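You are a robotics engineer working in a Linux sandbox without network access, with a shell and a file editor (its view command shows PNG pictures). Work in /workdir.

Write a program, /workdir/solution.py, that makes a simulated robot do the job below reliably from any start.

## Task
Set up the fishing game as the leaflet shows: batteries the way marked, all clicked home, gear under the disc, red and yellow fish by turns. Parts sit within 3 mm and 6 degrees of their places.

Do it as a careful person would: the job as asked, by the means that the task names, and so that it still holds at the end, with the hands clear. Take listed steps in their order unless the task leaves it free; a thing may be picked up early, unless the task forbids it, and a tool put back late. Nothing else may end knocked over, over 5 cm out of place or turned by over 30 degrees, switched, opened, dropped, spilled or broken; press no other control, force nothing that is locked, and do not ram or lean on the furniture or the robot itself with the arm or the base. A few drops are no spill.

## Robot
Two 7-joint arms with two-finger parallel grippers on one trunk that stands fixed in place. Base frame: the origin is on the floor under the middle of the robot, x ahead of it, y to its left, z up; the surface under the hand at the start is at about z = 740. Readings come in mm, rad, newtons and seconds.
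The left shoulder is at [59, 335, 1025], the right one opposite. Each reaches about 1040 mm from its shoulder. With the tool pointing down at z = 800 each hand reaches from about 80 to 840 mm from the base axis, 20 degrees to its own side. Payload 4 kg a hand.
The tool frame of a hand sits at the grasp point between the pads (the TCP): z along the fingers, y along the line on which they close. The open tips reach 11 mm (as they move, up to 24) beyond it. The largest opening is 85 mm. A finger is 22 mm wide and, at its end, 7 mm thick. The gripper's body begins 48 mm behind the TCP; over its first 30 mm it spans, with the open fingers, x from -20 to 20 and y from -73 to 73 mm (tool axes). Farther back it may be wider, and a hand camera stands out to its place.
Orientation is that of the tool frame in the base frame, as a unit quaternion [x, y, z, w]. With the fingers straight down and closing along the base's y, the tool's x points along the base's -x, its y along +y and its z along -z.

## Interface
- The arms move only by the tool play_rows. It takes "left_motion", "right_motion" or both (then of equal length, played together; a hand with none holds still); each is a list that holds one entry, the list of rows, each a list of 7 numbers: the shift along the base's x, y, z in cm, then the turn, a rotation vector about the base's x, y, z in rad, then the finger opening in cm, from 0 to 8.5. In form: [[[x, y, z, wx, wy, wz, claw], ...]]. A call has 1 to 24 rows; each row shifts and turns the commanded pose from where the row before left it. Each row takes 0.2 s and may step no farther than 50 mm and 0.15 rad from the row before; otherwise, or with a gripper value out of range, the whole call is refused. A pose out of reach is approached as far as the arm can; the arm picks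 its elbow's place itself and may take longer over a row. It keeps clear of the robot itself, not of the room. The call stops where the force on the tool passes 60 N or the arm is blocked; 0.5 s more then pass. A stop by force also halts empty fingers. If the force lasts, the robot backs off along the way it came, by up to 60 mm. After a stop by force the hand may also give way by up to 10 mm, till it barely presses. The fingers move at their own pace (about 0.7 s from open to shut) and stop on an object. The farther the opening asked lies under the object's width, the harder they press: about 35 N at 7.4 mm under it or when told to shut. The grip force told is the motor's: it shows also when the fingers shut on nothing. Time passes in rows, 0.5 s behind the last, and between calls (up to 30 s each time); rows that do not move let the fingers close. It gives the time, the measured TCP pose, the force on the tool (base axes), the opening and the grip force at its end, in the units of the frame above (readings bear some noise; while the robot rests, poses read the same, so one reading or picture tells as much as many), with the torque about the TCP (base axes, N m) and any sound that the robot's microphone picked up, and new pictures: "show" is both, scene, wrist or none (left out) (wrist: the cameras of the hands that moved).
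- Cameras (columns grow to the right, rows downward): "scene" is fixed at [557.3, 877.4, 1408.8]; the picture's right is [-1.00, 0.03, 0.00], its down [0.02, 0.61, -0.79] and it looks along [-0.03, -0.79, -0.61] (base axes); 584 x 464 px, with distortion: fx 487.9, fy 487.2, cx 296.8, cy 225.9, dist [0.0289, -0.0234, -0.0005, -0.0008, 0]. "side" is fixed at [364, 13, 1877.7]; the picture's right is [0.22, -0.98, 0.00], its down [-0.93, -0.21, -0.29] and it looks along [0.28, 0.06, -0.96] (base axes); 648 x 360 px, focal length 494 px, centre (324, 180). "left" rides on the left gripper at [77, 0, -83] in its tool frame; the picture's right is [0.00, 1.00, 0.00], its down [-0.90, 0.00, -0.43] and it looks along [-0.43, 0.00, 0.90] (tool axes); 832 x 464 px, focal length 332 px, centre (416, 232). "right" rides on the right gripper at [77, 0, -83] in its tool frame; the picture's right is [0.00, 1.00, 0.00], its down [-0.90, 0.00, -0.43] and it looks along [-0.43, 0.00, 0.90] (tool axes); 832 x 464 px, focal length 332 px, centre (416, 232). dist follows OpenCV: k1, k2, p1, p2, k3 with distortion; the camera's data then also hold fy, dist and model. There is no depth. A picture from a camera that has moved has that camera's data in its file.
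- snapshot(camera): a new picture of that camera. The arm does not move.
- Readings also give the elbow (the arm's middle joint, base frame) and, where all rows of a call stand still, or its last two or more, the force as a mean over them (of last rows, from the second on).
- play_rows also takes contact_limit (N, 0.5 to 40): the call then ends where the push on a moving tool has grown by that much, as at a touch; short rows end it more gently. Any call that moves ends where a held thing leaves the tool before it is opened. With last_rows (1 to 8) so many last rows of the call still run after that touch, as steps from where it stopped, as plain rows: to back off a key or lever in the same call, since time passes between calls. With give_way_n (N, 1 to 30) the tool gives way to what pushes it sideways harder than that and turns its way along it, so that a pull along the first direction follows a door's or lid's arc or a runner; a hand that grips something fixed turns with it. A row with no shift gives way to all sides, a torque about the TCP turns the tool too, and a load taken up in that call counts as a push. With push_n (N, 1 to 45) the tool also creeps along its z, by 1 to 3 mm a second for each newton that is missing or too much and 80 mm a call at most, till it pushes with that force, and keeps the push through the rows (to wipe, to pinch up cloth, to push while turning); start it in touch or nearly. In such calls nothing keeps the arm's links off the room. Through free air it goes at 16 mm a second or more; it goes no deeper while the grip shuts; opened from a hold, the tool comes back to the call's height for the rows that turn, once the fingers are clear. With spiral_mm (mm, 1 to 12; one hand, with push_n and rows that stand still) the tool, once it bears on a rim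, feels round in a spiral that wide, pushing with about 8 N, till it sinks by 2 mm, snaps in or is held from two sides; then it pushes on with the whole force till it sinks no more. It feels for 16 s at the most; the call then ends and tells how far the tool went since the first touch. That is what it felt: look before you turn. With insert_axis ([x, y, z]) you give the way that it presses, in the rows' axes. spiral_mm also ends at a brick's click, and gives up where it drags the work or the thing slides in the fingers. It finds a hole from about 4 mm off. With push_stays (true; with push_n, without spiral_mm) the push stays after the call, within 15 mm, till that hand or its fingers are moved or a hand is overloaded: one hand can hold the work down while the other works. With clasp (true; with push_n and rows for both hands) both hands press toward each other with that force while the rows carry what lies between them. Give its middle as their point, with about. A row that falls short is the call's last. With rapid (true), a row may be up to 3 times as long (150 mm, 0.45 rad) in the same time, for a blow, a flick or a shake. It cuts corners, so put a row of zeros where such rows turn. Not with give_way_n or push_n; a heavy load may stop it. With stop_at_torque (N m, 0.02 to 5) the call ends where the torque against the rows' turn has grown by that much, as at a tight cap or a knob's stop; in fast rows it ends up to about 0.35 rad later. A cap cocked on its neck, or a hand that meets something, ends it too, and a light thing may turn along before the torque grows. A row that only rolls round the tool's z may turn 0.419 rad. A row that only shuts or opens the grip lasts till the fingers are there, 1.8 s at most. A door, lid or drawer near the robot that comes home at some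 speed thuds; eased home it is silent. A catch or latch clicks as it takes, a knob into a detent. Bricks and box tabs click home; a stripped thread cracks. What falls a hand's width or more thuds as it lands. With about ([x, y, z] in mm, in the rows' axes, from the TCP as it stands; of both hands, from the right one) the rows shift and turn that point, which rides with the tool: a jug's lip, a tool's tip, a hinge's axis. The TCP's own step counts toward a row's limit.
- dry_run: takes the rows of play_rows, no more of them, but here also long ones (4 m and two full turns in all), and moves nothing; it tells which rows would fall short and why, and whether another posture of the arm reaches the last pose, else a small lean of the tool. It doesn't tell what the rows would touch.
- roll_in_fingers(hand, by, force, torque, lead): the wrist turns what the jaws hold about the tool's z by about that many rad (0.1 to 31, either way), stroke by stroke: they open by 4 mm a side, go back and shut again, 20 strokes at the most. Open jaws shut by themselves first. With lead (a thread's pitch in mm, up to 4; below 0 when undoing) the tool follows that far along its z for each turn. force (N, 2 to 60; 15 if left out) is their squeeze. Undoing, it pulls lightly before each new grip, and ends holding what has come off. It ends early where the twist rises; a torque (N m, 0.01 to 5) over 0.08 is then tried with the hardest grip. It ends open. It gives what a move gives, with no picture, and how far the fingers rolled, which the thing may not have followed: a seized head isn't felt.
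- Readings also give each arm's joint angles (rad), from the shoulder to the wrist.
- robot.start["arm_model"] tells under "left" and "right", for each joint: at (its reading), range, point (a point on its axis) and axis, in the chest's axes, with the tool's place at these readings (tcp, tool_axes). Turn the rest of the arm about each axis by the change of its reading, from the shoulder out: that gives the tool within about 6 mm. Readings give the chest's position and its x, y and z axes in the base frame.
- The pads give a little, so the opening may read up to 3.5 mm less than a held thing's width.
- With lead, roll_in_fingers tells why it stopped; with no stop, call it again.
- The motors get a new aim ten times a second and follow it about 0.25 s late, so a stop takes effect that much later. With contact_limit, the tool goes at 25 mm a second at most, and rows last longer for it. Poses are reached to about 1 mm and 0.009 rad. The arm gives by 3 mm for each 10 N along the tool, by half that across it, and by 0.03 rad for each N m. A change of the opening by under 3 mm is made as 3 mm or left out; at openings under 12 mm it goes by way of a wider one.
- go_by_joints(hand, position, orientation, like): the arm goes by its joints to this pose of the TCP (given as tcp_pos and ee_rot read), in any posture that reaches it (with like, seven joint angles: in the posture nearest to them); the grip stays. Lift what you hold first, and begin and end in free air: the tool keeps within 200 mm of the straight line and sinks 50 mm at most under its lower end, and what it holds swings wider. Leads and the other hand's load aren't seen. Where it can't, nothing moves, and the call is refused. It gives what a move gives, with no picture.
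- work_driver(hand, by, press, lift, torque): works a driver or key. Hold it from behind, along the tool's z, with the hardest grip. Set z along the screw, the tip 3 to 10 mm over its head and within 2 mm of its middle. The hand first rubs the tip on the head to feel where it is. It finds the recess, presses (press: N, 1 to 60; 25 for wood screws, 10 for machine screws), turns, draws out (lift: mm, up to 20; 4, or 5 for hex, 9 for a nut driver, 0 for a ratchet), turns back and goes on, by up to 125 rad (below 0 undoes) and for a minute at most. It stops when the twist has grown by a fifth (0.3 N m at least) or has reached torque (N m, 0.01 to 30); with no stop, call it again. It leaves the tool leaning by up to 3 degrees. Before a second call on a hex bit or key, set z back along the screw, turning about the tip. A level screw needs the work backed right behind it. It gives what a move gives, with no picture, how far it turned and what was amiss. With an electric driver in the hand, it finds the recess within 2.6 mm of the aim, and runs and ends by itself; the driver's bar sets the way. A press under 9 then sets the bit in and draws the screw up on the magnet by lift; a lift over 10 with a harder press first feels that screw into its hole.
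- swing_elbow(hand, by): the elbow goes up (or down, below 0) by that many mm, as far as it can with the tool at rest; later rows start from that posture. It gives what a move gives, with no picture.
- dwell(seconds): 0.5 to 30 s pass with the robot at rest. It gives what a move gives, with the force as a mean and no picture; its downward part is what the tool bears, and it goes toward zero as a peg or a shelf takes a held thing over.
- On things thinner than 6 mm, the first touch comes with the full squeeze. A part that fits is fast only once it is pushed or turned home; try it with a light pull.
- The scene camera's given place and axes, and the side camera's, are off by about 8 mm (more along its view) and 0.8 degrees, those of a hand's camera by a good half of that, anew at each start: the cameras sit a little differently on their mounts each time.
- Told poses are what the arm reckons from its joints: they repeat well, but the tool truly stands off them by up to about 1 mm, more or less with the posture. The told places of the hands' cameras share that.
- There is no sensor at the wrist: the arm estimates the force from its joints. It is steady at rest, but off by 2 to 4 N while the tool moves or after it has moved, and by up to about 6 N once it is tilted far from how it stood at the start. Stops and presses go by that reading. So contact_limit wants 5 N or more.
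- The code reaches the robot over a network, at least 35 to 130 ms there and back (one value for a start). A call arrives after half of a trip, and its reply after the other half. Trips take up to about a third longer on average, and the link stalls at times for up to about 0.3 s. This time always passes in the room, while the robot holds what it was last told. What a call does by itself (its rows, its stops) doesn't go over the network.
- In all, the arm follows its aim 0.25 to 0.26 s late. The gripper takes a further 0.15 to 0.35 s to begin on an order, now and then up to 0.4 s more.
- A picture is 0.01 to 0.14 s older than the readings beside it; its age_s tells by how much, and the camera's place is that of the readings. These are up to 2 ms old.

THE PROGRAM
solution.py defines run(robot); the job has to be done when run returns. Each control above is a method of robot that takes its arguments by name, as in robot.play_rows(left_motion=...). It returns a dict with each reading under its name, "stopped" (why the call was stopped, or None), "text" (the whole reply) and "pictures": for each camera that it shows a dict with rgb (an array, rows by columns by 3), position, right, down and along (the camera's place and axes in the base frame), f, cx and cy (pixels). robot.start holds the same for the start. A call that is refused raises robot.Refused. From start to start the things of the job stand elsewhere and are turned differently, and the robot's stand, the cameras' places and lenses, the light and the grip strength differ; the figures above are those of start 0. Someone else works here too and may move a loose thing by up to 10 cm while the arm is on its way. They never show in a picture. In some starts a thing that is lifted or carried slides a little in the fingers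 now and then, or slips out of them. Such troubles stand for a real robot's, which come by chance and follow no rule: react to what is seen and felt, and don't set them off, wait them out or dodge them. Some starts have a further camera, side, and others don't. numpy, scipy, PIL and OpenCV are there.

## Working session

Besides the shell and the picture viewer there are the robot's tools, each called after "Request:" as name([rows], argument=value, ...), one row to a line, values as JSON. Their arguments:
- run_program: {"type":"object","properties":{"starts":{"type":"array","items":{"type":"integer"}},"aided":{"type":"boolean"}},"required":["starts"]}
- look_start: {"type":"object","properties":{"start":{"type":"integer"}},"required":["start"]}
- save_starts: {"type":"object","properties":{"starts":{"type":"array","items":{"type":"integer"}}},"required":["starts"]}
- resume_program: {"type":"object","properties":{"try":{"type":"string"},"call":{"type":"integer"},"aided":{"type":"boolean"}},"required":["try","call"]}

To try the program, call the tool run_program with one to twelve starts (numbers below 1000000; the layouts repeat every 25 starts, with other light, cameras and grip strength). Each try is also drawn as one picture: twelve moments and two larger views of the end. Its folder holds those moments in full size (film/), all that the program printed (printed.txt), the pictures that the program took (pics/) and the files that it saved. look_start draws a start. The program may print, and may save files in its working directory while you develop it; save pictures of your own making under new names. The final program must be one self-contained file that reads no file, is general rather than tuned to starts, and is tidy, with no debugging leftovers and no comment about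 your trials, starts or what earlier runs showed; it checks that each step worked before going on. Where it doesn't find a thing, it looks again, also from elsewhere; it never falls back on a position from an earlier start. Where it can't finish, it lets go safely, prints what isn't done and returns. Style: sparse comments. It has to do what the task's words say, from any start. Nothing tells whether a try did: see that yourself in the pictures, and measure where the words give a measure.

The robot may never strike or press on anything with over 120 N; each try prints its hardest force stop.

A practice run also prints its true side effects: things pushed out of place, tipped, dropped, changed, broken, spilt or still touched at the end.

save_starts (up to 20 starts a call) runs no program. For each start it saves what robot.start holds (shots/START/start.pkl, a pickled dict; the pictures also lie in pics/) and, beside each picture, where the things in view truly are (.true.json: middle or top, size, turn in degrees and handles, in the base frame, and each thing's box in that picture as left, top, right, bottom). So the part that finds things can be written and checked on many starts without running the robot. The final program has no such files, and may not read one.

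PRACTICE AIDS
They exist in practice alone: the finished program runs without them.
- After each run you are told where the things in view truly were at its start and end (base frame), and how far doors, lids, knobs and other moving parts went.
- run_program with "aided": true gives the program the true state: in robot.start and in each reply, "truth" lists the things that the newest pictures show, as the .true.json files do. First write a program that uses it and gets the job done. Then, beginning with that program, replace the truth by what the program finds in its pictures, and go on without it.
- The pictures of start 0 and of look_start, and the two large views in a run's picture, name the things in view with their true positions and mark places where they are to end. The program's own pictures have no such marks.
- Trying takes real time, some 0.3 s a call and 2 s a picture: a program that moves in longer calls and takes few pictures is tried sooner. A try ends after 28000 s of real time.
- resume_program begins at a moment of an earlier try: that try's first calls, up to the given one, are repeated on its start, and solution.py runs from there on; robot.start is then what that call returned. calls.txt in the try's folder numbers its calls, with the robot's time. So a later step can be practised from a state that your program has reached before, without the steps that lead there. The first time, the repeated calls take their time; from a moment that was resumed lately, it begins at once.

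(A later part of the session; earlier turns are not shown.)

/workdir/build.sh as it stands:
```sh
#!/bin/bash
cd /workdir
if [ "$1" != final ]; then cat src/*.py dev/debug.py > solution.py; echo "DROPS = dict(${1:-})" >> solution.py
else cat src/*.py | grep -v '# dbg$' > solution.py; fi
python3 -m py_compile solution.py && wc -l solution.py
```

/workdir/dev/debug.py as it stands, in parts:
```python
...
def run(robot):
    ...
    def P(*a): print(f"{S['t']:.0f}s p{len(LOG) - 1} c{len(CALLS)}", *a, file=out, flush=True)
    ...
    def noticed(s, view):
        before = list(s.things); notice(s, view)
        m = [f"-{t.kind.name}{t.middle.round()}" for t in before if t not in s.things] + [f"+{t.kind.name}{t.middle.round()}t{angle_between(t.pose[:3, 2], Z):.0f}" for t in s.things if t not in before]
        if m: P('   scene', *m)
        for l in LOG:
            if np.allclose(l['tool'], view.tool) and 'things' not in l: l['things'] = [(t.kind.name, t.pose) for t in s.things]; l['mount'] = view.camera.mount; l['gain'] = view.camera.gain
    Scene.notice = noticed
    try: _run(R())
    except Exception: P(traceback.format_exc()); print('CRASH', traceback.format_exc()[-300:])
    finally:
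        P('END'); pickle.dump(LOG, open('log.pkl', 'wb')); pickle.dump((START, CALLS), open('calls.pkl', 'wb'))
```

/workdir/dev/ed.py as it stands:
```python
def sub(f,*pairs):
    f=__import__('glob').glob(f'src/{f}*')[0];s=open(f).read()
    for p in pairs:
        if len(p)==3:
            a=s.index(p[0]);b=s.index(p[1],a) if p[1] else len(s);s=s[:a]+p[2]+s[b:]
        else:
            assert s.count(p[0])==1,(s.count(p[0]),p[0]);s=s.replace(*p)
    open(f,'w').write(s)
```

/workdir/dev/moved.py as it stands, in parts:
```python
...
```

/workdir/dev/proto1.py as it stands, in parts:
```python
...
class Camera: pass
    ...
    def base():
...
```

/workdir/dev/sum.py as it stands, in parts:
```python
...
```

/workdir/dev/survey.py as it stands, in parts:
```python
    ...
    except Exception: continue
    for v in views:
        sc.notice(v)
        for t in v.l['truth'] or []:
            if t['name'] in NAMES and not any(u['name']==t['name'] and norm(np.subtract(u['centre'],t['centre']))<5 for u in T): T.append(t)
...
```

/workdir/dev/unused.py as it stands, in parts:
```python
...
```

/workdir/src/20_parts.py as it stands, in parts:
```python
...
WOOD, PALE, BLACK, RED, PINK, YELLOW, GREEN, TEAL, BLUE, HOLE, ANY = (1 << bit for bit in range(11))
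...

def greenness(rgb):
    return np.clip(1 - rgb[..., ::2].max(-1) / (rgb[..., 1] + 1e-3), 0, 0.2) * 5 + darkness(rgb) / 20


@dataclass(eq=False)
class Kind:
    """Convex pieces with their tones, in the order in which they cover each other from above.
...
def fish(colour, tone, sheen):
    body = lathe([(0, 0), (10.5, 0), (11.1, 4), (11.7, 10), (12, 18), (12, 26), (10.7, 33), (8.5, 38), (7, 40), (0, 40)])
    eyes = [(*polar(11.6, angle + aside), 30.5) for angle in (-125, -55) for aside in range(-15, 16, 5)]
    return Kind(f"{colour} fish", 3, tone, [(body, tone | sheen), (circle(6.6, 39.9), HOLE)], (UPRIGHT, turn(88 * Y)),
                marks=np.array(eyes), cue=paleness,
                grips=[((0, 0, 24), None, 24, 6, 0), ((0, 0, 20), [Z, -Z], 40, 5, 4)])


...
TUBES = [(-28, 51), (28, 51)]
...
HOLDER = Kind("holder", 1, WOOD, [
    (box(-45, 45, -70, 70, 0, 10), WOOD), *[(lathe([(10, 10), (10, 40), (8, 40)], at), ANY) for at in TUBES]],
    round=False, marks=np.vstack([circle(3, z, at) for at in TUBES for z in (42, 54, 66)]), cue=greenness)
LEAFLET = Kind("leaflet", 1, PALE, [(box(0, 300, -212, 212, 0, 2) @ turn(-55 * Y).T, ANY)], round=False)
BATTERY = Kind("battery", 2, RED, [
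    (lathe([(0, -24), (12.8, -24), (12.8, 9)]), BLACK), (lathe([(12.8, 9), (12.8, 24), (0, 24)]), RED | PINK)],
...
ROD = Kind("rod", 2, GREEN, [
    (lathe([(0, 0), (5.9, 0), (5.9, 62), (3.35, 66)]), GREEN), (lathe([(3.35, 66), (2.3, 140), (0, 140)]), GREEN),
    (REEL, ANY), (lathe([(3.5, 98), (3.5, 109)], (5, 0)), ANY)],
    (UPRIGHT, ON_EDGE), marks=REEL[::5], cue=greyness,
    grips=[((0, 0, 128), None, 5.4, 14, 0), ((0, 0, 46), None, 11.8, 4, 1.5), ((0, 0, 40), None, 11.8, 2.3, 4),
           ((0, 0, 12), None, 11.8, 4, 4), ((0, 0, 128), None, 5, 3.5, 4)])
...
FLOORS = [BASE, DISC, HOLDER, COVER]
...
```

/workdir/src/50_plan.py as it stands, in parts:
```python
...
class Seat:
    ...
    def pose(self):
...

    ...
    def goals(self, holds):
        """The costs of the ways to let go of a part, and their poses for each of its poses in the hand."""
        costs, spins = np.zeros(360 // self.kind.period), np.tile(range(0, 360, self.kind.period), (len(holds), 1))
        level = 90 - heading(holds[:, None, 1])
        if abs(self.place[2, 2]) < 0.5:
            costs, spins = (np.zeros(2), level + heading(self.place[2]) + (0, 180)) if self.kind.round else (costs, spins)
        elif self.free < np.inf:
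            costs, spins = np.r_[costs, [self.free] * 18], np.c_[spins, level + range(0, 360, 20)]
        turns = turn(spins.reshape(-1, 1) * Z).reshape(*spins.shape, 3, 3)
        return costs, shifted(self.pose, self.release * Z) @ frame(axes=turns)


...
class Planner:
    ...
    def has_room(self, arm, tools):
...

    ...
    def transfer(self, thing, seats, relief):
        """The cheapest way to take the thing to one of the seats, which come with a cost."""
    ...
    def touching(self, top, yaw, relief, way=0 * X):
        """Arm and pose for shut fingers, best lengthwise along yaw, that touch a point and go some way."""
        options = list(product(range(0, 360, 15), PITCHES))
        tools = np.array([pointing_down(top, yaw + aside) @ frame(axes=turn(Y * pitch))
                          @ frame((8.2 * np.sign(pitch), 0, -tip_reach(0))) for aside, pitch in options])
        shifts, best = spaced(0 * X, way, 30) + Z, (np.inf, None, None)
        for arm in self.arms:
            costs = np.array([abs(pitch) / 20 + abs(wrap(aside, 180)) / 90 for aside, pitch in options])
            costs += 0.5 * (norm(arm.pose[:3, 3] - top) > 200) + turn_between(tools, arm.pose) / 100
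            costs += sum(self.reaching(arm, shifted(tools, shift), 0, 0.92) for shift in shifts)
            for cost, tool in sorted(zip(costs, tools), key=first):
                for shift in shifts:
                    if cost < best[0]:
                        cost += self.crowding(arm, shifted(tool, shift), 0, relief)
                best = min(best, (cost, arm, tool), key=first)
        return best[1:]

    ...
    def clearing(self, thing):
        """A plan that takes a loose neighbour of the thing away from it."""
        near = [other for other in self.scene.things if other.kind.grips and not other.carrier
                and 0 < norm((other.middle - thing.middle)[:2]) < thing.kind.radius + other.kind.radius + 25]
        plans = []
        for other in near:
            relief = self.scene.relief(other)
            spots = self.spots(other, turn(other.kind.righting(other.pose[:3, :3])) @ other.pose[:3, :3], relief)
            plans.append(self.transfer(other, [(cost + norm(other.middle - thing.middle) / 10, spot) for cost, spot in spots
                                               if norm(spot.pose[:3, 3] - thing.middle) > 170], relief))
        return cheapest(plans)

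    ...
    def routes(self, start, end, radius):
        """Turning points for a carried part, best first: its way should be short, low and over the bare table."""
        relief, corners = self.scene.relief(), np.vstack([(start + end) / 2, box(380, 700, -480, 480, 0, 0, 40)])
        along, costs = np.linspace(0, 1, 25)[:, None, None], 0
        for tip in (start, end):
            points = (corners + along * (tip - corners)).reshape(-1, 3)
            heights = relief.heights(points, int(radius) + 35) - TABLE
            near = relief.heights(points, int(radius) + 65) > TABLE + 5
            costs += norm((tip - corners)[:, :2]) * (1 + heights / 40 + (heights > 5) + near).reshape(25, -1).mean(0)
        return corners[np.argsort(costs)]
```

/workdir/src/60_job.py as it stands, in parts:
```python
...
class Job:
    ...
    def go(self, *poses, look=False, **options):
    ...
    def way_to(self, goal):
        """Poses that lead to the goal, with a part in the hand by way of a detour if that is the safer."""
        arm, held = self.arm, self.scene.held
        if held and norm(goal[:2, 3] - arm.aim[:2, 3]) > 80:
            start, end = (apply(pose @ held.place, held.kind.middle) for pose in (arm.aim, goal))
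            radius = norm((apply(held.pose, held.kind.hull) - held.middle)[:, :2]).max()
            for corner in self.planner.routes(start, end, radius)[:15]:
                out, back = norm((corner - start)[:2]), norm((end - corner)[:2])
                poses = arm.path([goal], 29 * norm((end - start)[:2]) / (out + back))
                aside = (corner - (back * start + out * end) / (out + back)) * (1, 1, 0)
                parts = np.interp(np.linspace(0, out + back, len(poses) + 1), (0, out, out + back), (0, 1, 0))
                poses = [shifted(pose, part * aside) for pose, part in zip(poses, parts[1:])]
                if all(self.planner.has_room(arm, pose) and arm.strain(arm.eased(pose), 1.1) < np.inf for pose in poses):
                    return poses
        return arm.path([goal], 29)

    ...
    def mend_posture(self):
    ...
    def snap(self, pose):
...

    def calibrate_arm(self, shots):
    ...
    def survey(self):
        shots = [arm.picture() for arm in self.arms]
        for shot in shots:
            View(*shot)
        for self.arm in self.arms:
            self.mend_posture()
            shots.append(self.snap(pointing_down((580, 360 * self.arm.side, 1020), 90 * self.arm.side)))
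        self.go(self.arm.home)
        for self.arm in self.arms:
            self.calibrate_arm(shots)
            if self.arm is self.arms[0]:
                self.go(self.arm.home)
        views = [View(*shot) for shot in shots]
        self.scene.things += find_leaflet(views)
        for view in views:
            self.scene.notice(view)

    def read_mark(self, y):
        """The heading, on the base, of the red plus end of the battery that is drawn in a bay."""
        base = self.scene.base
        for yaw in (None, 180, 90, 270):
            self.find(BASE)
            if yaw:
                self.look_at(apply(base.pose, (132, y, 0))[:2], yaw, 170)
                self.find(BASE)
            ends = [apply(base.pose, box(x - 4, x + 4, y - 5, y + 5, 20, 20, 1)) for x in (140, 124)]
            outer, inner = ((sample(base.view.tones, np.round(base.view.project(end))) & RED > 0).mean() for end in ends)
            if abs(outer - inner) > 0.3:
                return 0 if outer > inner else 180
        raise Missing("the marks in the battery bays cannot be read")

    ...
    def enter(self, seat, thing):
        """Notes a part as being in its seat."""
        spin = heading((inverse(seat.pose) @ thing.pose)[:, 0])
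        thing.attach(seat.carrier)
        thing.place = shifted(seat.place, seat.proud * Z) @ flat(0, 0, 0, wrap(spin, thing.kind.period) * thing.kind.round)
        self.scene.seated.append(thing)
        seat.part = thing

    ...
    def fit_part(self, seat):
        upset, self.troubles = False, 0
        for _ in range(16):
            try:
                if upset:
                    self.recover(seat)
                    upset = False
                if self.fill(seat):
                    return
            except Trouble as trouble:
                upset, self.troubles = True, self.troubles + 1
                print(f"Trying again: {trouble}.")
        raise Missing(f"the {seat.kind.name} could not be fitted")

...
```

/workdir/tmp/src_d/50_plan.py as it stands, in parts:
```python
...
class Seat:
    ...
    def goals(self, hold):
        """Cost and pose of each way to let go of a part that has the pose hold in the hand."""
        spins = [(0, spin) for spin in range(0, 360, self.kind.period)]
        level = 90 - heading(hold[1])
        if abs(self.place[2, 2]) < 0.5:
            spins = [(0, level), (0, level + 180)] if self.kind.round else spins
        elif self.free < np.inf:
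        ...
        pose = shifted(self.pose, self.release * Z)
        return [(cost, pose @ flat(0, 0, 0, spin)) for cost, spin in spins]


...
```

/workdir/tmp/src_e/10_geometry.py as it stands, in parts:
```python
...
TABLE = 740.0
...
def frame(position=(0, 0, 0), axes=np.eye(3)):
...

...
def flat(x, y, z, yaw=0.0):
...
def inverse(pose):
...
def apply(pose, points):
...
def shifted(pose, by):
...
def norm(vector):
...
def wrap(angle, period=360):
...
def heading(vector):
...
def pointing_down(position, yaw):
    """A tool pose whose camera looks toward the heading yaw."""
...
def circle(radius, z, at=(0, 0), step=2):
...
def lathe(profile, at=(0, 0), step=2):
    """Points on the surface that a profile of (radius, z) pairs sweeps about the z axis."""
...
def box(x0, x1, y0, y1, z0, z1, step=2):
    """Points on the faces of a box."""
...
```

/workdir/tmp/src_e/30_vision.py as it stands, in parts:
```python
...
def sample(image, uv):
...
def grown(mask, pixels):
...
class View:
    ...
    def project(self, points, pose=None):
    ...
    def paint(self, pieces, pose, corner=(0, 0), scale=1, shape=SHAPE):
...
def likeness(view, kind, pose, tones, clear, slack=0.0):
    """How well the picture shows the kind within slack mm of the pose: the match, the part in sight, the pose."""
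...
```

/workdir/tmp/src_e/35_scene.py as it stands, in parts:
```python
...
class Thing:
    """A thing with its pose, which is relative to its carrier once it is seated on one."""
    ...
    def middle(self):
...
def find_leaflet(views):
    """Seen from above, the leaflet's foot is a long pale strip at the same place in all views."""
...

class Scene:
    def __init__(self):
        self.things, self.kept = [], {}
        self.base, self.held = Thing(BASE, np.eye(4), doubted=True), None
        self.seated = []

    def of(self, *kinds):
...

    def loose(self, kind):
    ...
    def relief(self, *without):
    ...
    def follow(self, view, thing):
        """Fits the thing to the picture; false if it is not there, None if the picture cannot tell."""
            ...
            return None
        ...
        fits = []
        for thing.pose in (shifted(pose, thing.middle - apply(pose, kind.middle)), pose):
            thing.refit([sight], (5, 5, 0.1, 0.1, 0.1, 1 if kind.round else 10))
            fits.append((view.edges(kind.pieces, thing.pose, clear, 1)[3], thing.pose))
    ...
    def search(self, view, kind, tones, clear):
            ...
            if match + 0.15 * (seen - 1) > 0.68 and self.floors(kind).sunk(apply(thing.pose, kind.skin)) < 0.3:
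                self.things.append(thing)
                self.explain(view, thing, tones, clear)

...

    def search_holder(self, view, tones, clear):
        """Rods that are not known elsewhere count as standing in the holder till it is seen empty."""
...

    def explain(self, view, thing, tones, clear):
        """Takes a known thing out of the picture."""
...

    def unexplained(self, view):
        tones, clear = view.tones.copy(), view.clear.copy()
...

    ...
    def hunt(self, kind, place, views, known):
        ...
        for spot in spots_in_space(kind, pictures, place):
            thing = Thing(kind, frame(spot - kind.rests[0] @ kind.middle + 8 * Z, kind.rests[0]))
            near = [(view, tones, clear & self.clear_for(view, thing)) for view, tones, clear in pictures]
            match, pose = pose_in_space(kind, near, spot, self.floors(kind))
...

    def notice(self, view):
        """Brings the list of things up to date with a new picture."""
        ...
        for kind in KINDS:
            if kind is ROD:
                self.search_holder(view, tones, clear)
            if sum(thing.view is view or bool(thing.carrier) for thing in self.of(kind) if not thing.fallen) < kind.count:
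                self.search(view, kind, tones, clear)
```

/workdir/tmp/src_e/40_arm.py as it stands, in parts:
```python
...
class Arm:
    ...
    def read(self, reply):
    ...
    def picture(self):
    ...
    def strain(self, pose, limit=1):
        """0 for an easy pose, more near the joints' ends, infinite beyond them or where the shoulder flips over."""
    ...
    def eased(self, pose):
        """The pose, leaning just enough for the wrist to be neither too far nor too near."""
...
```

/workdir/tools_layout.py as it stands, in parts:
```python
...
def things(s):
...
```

```bash
cd /workdir; export OMP_NUM_THREADS=1; python - <<'EOF'
s=open('dev/survey.py').read()
s=s.replace("    for v in views:\n        sc.notice(v)\n","    sc.things+=find_leaflet(views)\n    for i,v in enumerate(views):\n        sc.notice(v)\n        if os.environ.get('V'): print(i,*[f\"{t.kind.name}{t.middle.round()} y{heading(t.pose[:,0]):.0f} z{t.pose[2,2]:.0f} {np.round(1e8*t.votes) if t.kind is HOLDER else ''}{'*' if t.view is v else ''}\" for t in sc.things if t.kind.name in os.environ['V']])\n")
open('dev/survey.py','w').write(s)
EOF
V=rod,holder python dev/survey.py 0 1 011_start115 022_start403 020_start335
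```

```text
0 holder[ 579. -273.  760.] y91 z1 [ 0. -4.]* rod[ 529. -302.  820.] y91 z1  rod[ 528. -246.  820.] y91 z1 
1 holder[ 579. -272.  760.] y91 z1 [  0. -72.]*
2 holder[ 579. -272.  760.] y91 z1 [  0. -72.] rod[ 529. -301.  820.] y91 z1  rod[ 528. -245.  820.] y91 z1 
3 holder[ 579. -271.  760.] y91 z1 [   0. -103.]*
4 holder[ 579. -272.  760.] y91 z1 [  -9. -104.]* rod[ 529. -300.  820.] y91 z1  rod[ 528. -244.  820.] y91 z1 
5 holder[ 579. -273.  760.] y91 z1 [  -9. -155.]* rod[ 529. -300.  820.] y91 z1  rod[ 658. -335.  756.] y-164 z0 * rod[ 660. -415.  746.] y-165 z0 *
6 holder[ 579. -273.  760.] y91 z1 [  -9. -155.] rod[ 529. -300.  820.] y91 z1  rod[ 658. -335.  756.] y-164 z0  rod[ 660. -415.  746.] y-165 z0 
7 holder[ 578. -271.  760.] y91 z1 [ -25. -117.]* rod[ 660. -415.  746.] y-165 z0 
8 holder[ 578. -271.  760.] y91 z1 [ -25. -117.] rod[ 660. -415.  746.] y-165 z0  rod[ 528. -301.  820.] y91 z1 
9 holder[ 578. -272.  760.] y91 z1 [-121. -159.]* rod[ 660. -415.  746.] y-165 z0  rod[ 528. -301.  820.] y91 z1  rod[ 655. -327.  756.] y-164 z-0 *
011_start115 MISS toy fishing rod [630.0, -242.0, 820.0] MISS toy fishing rod [631.0, -298.0, 820.0] PHANTOM rod [ 660. -415.  746.] PHANTOM rod [ 528. -301.  820.] PHANTOM rod [ 655. -327.  756.] HOLDER -180
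0 holder[ 490. -307.  760.] y110 z1 [ -4. -19.]* rod[ 451. -351.  820.] y110 z1  rod[ 432. -298.  820.] y110 z1 
1 holder[ 492. -307.  760.] y110 z1 [  -4. -113.]*
2 holder[ 492. -307.  760.] y110 z1 [  -4. -113.] rod[ 454. -350.  820.] y110 z1  rod[ 435. -298.  820.] y110 z1 
3 holder[ 492. -307.  760.] y110 z1 [  -4. -164.]* rod[ 552. -315.  820.] y-58 z1 *
4 holder[ 492. -307.  760.] y110 z1 [  -4. -164.] rod[ 552. -315.  820.] y-58 z1  rod[ 453. -350.  820.] y110 z1 
5 holder[ 490. -307.  760.] y110 z1 [ -12. -105.]* rod[ 552. -315.  820.] y-58 z1  rod[ 453. -350.  820.] y110 z1  rod[ 527. -286.  820.] y-121 z1 *
6 holder[ 490. -307.  760.] y110 z1 [ -12. -105.] rod[ 552. -315.  820.] y-58 z1  rod[ 453. -350.  820.] y110 z1  rod[ 527. -286.  820.] y-121 z1 
7 holder[ 493. -307.  760.] y-70 z1 [ -6. -27.]* rod[ 553. -315.  820.] y-61 z1 * rod[ 453. -350.  820.] y110 z1  rod[ 534. -263.  820.] y-69 z1 *
8 holder[ 493. -307.  760.] y-70 z1 [ -6. -27.] rod[ 553. -315.  820.] y-61 z1  rod[ 453. -350.  820.] y110 z1  rod[ 534. -263.  820.] y-69 z1 
9 holder[ 493. -307.  760.] y-70 z1 [ -6. -27.] rod[ 553. -315.  820.] y-61 z1  rod[ 453. -350.  820.] y110 z1  rod[ 534. -263.  820.] y-69 z1 
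020_start335 PHANTOM rod [ 453. -350.  820.]
0 holder[ 617. -407.  760.] y95 z1 [ 0. -4.]* rod[ 568. -439.  820.] y95 z1  rod[ 563. -383.  820.] y95 z1  rod[ 745. -490.  746.] y-146 z0 *
1 holder[ 616. -406.  760.] y95 z1 [  0. -81.]*
2 holder[ 616. -406.  760.] y95 z1 [  0. -81.] rod[ 568. -438.  820.] y95 z1  rod[ 563. -382.  820.] y95 z1 
3 holder[ 616. -406.  760.] y95 z1 [   0. -183.]* rod[ 568. -438.  820.] y95 z1  rod[ 679. -440.  820.] y-131 z1 * rod[ 668. -374.  820.] y-80 z1 *
4 holder[ 616. -406.  760.] y95 z1 [   0. -183.] rod[ 568. -438.  820.] y95 z1  rod[ 679. -440.  820.] y-131 z1  rod[ 668. -374.  820.] y-80 z1 
5 holder[ 616. -406.  760.] y95 z1 [   0. -183.] rod[ 679. -440.  820.] y-131 z1  rod[ 668. -374.  820.] y-80 z1 
6 holder[ 616. -406.  760.] y95 z1 [   0. -183.] rod[ 679. -440.  820.] y-131 z1  rod[ 668. -374.  820.] y-80 z1 
7 holder[ 616. -406.  760.] y95 z1 [   0. -183.] rod[ 679. -440.  820.] y-131 z1  rod[ 668. -374.  820.] y-80 z1 
8 holder[ 616. -406.  760.] y95 z1 [   0. -183.] rod[ 679. -440.  820.] y-131 z1  rod[ 668. -374.  820.] y-80 z1 
9 holder[ 616. -406.  760.] y95 z1 [   0. -183.] rod[ 679. -440.  820.] y-131 z1  rod[ 668. -374.  820.] y-80 z1 
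022_start403 MISS toy fishing rod [670.0, -430.0, 820.0] PHANTOM rod [ 679. -440.  820.] PHANTOM battery [809. -60. 753.] HOLDER 180
checked 3
```

```bash
cd /workdir; export OMP_NUM_THREADS=1; cat > tmp/e.py <<'EOF'
exec(open('dev/ed.py').read())
sub('20',('''def greenness(rgb):''','''@dataclass(eq=False)
class Kind''',''),(''',
    round=False, marks=np.vstack([circle(3, z, at) for at in TUBES for z in (42, 54, 66)]), cue=greenness)''',''',
    round=False)'''),
('''    body = lathe([(0, 0), (10.5, 0), (11.1, 4), (11.7, 10), (12, 18), (12, 26), (10.7, 33), (8.5, 38), (7, 40), (0, 40)])
''','''    body = lathe([(0, 0), (10.5, 0), (11.1, 4), (11.7, 10), (12, 18),
                  (12, 26), (10.7, 33), (8.5, 38), (7, 40), (0, 40)])
'''))
sub('35',('''    def search_holder(self''','''    def explain(self''','''    def search_holder(self, view, holder, tones, clear):
        """Finds the end at which the rods stand. Till their turn has come, they count as there even unseen."""
        for yaw, sign in ((0, 1), (180, -1)) if holder.view is view else ():
            tubes = [holder.pose @ flat(0, 0, 0, yaw) @ flat(*at, 10) for at in TUBES]
            holder.votes += sign * sum(likeness(view, ROD, tube, view.tones, view.clear, 5)[0] ** 2 for tube in tubes)
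        if holder.votes < 0:
            holder.pose, holder.votes = holder.pose @ flat(0, 0, 0, 180), -holder.votes
        self.things = [thing for thing in self.things if thing.kind is not ROD or thing.view]
        for at in TUBES:
            rod = Thing(ROD, holder.pose @ flat(*at, 10))
            self.things = [other for other in self.things if other.kind is not ROD or other.carrier
                           or other.view is view or not 6 < norm(other.middle - rod.middle) < 25]
            if all(norm(other.middle - rod.middle) > 25 for other in self.of(ROD)):
                found = self.follow(view, rod)
                if found or ROD not in self.due or found is None and len(self.of(ROD)) < ROD.count:
                    self.things.append(rod)
                    explain(view, rod, tones, clear)

'''),
('''    def explain(self''','''    def unexplained(self''',''),
('''class Scene:
''','''def explain(view, thing, tones, clear):
    """Takes a known thing out of the picture."""
    pieces = thing.kind.pieces + thing.kind.patches
    for tone in {tone for _, tone in pieces}:
        area = grown(view.paint([piece for piece in pieces if piece[1] == tone], thing.pose), 3)
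        if thing.kind in FLOORS:
            tones[area] &= ~np.uint16(tone)
        else:
            clear[area] = False


class Scene:
'''),
('''                self.things.append(thing)
                self.explain(''','''                self.things.append(thing)
                explain('''),('''                self.explain(view, thing''','''                explain(view, thing'''),
('''        self.seated = []
''','''        self.seated, self.due = [], set()
'''),
('''            if kind is ROD:
                self.search_holder(view, tones, clear)
            if sum(thing.view is view or bool(thing.carrier) for thing in self.of(kind) if not thing.fallen) < kind.count:
''','''            for holder in self.of(HOLDER) if kind is ROD else ():
                self.search_holder(view, holder, tones, clear)
            sure = [thing for thing in self.of(kind) if (thing.view is view or thing.carrier) and not thing.fallen]
            if len(sure) < kind.count:
'''),
('''        for thing.pose in (shifted(pose, thing.middle - apply(pose, kind.middle)), pose):
''','''        for start in (shifted(pose, thing.middle - apply(pose, kind.middle)), pose):
            thing.pose = start
'''),
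('''            thing = Thing(kind, frame(spot - kind.rests[0] @ kind.middle + 8 * Z, kind.rests[0]))
''','''            thing = Thing(kind, frame(spot - kind.rests[0] @ kind.middle + 8 * Z, kind.rests[0]), view=views[0])
'''))
sub('50',('''            costs, spins = (np.zeros(2), level + heading(self.place[2]) + (0, 180)) if self.kind.round else (costs, spins)
''','''            if self.kind.round:
                costs, spins = np.zeros(2), level + heading(self.place[2]) + (0, 180)
'''),
('''            plans.append(self.transfer(other, [(cost + norm(other.middle - thing.middle) / 10, spot) for cost, spot in spots
                                               if norm(spot.pose[:3, 3] - thing.middle) > 170], relief))
''','''            spots = [(cost + norm(other.middle - thing.middle) / 10, spot) for cost, spot in spots
                     if norm(spot.pose[:3, 3] - thing.middle) > 170]
            plans.append(self.transfer(other, spots, relief))
'''),
('''        relief, corners = self.scene''',None,'''        relief, bends = self.scene.relief(), np.vstack([(start + end) / 2, box(380, 700, -480, 480, 0, 0, 40)])
        along, costs = np.linspace(0, 1, 25)[:, None, None], 0
        for tip in (start, end):
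            points = (bends + along * (tip - bends)).reshape(-1, 3)
            heights = relief.heights(points, int(radius) + 35) - TABLE
            near = relief.heights(points, int(radius) + 65) > TABLE + 5
            costs += norm((tip - bends)[:, :2]) * (1 + heights / 40 + (heights > 5) + near).reshape(25, -1).mean(0)
        return bends[np.argsort(costs)]


'''))
sub('60',('''                if all(self.planner.has_room(arm, pose) and arm.strain(arm.eased(pose), 1.1) < np.inf for pose in poses):
''','''                if all(self.planner.has_room(arm, pose) and arm.strain(arm.eased(pose), 1.1) < np.inf
                       for pose in poses):
'''),
('''        for self.arm in self.arms:
            self.mend_posture()
            shots.append(self.snap(pointing_down((580, 360 * self.arm.side, 1020), 90 * self.arm.side)))
        self.go(self.arm.home)
        for self.arm in self.arms:
            self.calibrate_arm(shots)
            if self.arm is self.arms[0]:
                self.go(self.arm.home)
''','''        for arm in self.arms:
            self.arm = arm
            self.mend_posture()
            shots.append(self.snap(pointing_down((580, 360 * arm.side, 1020), 90 * arm.side)))
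        for arm in self.arms:
            self.go(self.arm.home)
            self.arm = arm
            self.calibrate_arm(shots)
'''),
('''            ends = [apply(base.pose, box(x - 4, x + 4, y - 5, y + 5, 20, 20, 1)) for x in (140, 124)]
            outer, inner = ((sample(base.view.tones, np.round(base.view.project(end))) & RED > 0).mean() for end in ends)
''','''            ends = [base.view.project(apply(base.pose, box(x - 4, x + 4, y - 5, y + 5, 20, 20, 1))) for x in (140, 124)]
            outer, inner = ((sample(base.view.tones, np.round(end)) & RED > 0).mean() for end in ends)
'''),
('''        spin = heading((inverse(seat.pose) @ thing.pose)[:, 0])
''','''        spin = wrap(heading((inverse(seat.pose) @ thing.pose)[:, 0]), thing.kind.period) if thing.kind.round else 0
'''),('''flat(0, 0, 0, wrap(spin, thing.kind.period) * thing.kind.round)''','''flat(0, 0, 0, spin)'''),
('''        upset, self.troubles = False, 0
''','''        upset, self.troubles = False, 0
        self.scene.due.add(seat.kind)
'''))
EOF
python tmp/e.py; tail -c 200 src/50*| cat -A | tail -5; python dev/unused.py; awk 'length>120 {print FILENAME": "FNR": "length}' src/*.py;  V=rod,holder python dev/survey.py 0 1 011_start115 022_start403 020_start335 022_start405 | grep -v '^[1245678] '
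```

```text
hts(points, int(radius) + 65) > TABLE + 5$
            costs += norm((tip - bends)[:, :2]) * (1 + heights / 40 + (heights > 5) + near).reshape(25, -1).mean(0)$
        return bends[np.argsort(costs)]$
$
$
never loaded ['_', '__init__', '__post_init__', 'run']
cells {'self'}
spots {'self'}
undefined {'problem', 'refusal', 'trouble'}
0 holder[ 579. -273.  760.] y-89 z1 37058767.0* rod[ 639. -256.  820.] y-90 z1 * rod[ 631. -300.  820.] y-89 z1 
3 holder[ 579. -271.  760.] y-89 z1 191717164.0* rod[ 634. -299.  820.] y-88 z1 * rod[ 633. -243.  820.] y-95 z1 *
9 holder[ 578. -272.  760.] y-89 z1 445829337.0* rod[ 633. -298.  820.] y-88 z1  rod[ 632. -242.  820.] y-94 z1 
0 holder[ 490. -307.  760.] y-70 z1 92595442.0* rod[ 530. -260.  820.] y-68 z1 * rod[ 547. -316.  820.] y-70 z1 
3 holder[ 492. -307.  760.] y-70 z1 256278884.0* rod[ 533. -262.  820.] y-66 z1 * rod[ 552. -315.  820.] y-60 z1 *
9 holder[ 493. -307.  760.] y-70 z1 472113588.0 rod[ 534. -263.  820.] y-67 z1  rod[ 554. -315.  820.] y-79 z1 
0 holder[ 617. -407.  760.] y-85 z1 35123054.0* rod[ 667. -373.  820.] y-90 z1 * rod[ 670. -430.  820.] y-85 z1 
3 holder[ 616. -406.  760.] y-85 z1 241709246.0* rod[ 668. -374.  820.] y-81 z1 * rod[ 672. -429.  820.] y-77 z1 *
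9 holder[ 617. -407.  760.] y-85 z1 241709246.0* rod[ 668. -374.  820.] y-81 z1  rod[ 672. -429.  820.] y-77 z1 
022_start403 PHANTOM battery [809. -60. 753.]
0 holder[ 618. -298.  760.] y-92 z1 26715580.0* rod[ 670. -273.  820.] y-92 z1  rod[ 667. -329.  820.] y-92 z1 
3 holder[ 618. -295.  760.] y-90 z1 114574885.0* rod[ 673. -267.  820.] y-91 z1 * rod[ 673. -323.  820.] y-87 z1 *
9 holder[ 619. -296.  760.] y-90 z1 295141787.0* rod[ 673. -267.  820.] y-91 z1  rod[ 673. -323.  820.] y-93 z1 
checked 4
```

```bash
cd /workdir; export OMP_NUM_THREADS=1; python - <<'EOF'
s=open('dev/debug.py').read()
s=s.replace("for t in before if t not in s.things]","for t in before if t not in s.things and t.view]").replace("for t in s.things if t not in before]","for t in s.things if t not in before and t.view]")
s=s.replace("P('END');","P('END', __import__('resource').getrusage(0).ru_maxrss // 1000, 'MB');")
open('dev/debug.py','w').write(s)
EOF
python dev/moved.py '022*' '016*' '014*' | cut -c1-260; N=12 python dev/sum.py '022*' | grep -v "SLID\|slipped\|HUNT\|left the tool" | cut -c1-150; grep -h in_place runs/022*/out.txt | awk '{$1=$2=$3="";print}' | sort | uniq -c | sort -k4 | grep -e '-1\|\[0'
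```

```text
014_start200 ['p24 round battery [455, -15, 753] from [717, -345, 753]']
014_start201 ['p37 drive gear [745, -236, 745] from [779, -278, 745]']
014_start203 ['p18 round battery [619, 76, 753] from [650, -12, 753]']
014_start214 ['p10 round battery [744, -122, 753] from [704, -182, 753]', 'p11 round battery [760, -99, 753] from [744, -122, 753]']
014_start222 ['p92 toy fishing rod [402, -23, 747] from [664, -199, 820]']
022_start401 ['p38 drive gear [618, -30, 745] from [779, -278, 745]', 'p47 pond disc [441, 282, 760] from [498, 216, 760]', 'p102 yellow toy fish [480, 162, 752] from [592, 365, 760]']
022_start403 ['p11 round battery [792, -258, 753] from [727, -253, 753]']
022_start405 ['p21 parts holder [543, -261, 783] from [620, -296, 760]', 'p23 toy fishing rod [589, -267, 820] from [671, -268, 820]', 'p23 toy fishing rod [597, -322, 820] from [589, -267, 820]']
022_start406 ['p44 pond disc [611, 251, 760] from [585, 305, 760]']
022_start408 ['p47 drive gear [411, 0, 745] from [699, -354, 745]', 'p93 yellow toy fish [462, 45, 752] from [519, 279, 760]', 'p117 yellow toy fish [545, -29, 752] from [462, 45, 752]']
022_start410 ['p49 hub cap [712, -340, 749] from [778, -299, 749]', 'p82 red toy fish [551, 52, 760] from [725, 48, 760]']
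022_start413 ['p43 drive gear [529, -15, 745] from [660, -478, 745]', 'p61 hub cap [493, -580, 749] from [450, -490, 749]']
022_start421 ['p71 red toy fish [524, 26, 760] from [452, 290, 760]']
022_start400 511s p81 c177 DONE gear cpu 141 done 4 TABLE 6 shorts [] lined 6 press 3
     375s p61 c138   DRAG (0s) left [675.8  32.3 795.1] yaw -151 tilt 0 [-52.5 -29.   -1.5]
     409s p66 c147   DRAG (0s) left [674.5  35.7 795.2] yaw -151 tilt 0 [-12.4 -20.6  -1.5]
     435s p69 c154   DRAG (0s) left [661.8  16.  794.8] yaw -152 tilt 0 [-21.2 -11.2  -1.5]
     440s p70 c155 TROUBLE in approach the gear has moved [661.7  15.5 873.8] yaw -152 tilt 0 w 0.0
022_start401 922s p148 c338 END done 14 TABLE 9 shorts ['-4.3', '-1.6'] lined 16 press 4
     277s p47 c108 TROUBLE in take the disc is not between the fingers [497.9 216.8 792.4] yaw 87 tilt 0 w 47.3
022_start403 684s p107 c263 END done 14 TABLE 0 shorts ['1.9'] lined 14 press 4
022_start405 697s p118 c263 END done 14 TABLE 0 shorts ['1.6'] lined 14 press 4
     168s p27 c59 TROUBLE in take the cover is not between the fingers [ 552.2 -408.8  789.6] yaw 123 tilt 0 w 26.8
022_start406 730s p119 c266 END done 14 TABLE 0 shorts ['1.6'] lined 14 press 4
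022_start408 988s p151 c349 END done 14 TABLE 6 shorts [] lined 17 press 3
     262s p44 c95 TROUBLE in line_up the gear cannot be lined up as it is held [ 468.4 -148.5  835.9] yaw 179 tilt 0 w 26.9
022_start410 796s p127 c293 END done 14 TABLE 4 shorts ['1.6'] lined 15 press 4
     283s p49 c110 TROUBLE in take the hub cap is not between the fingers [ 777.1 -299.9  767.2] yaw -158 tilt 10 w 43.3
022_start413 794s p127 c291 END done 14 TABLE 0 shorts ['1.9'] lined 17 press 4
     237s p40 c88 TROUBLE in line_up the gear cannot be lined up as it is held [ 561.5 -181.1  812.5] yaw 164 tilt 10 w 26.2
022_start420 487s p82 c184   plan red fish 0.2 (0.1s) left w 24 [727.4 320.7 782.1] yaw -89 tilt 0 -> seat [512.3 126.  817.1] yaw 104 tilt 0 | thing 
     67s p12 c19 TROUBLE in take the fingers met something above the battery [ 521.2 -107.8  784.2] yaw -90 tilt 0 w 39.5
022_start421 763s p117 c289 END done 14 TABLE 2 shorts [] lined 15 press 4
022_start422 451s p80 c178   plan red fish 7.8 (0.6s) left w 24 [581.2 224.7 769.9] yaw 120 tilt 40 -> TABLE [551.3 163.2 773.2] yaw 60 tilt 48 | thin
022_start423 655s p108 c254 END done 14 TABLE 0 shorts [] lined 14 press 4
      6    in_place True red fish [0, 0, 1, 0]
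      1    in_place True rod [-1, 0, 0, 0, 1, 0]
     15    in_place True rod [0, 0, 1, 0]
      4    in_place True yellow fish [-1, 0, 0, 0, 1, 0]
      2    in_place True yellow fish [0, 0, 1, 0]
```

```bash
cd /workdir; rm -rf runs/00* runs/010* runs/011* runs/012* runs/013* 2>/dev/null; ./build.sh
```

```text
2102 solution.py
```

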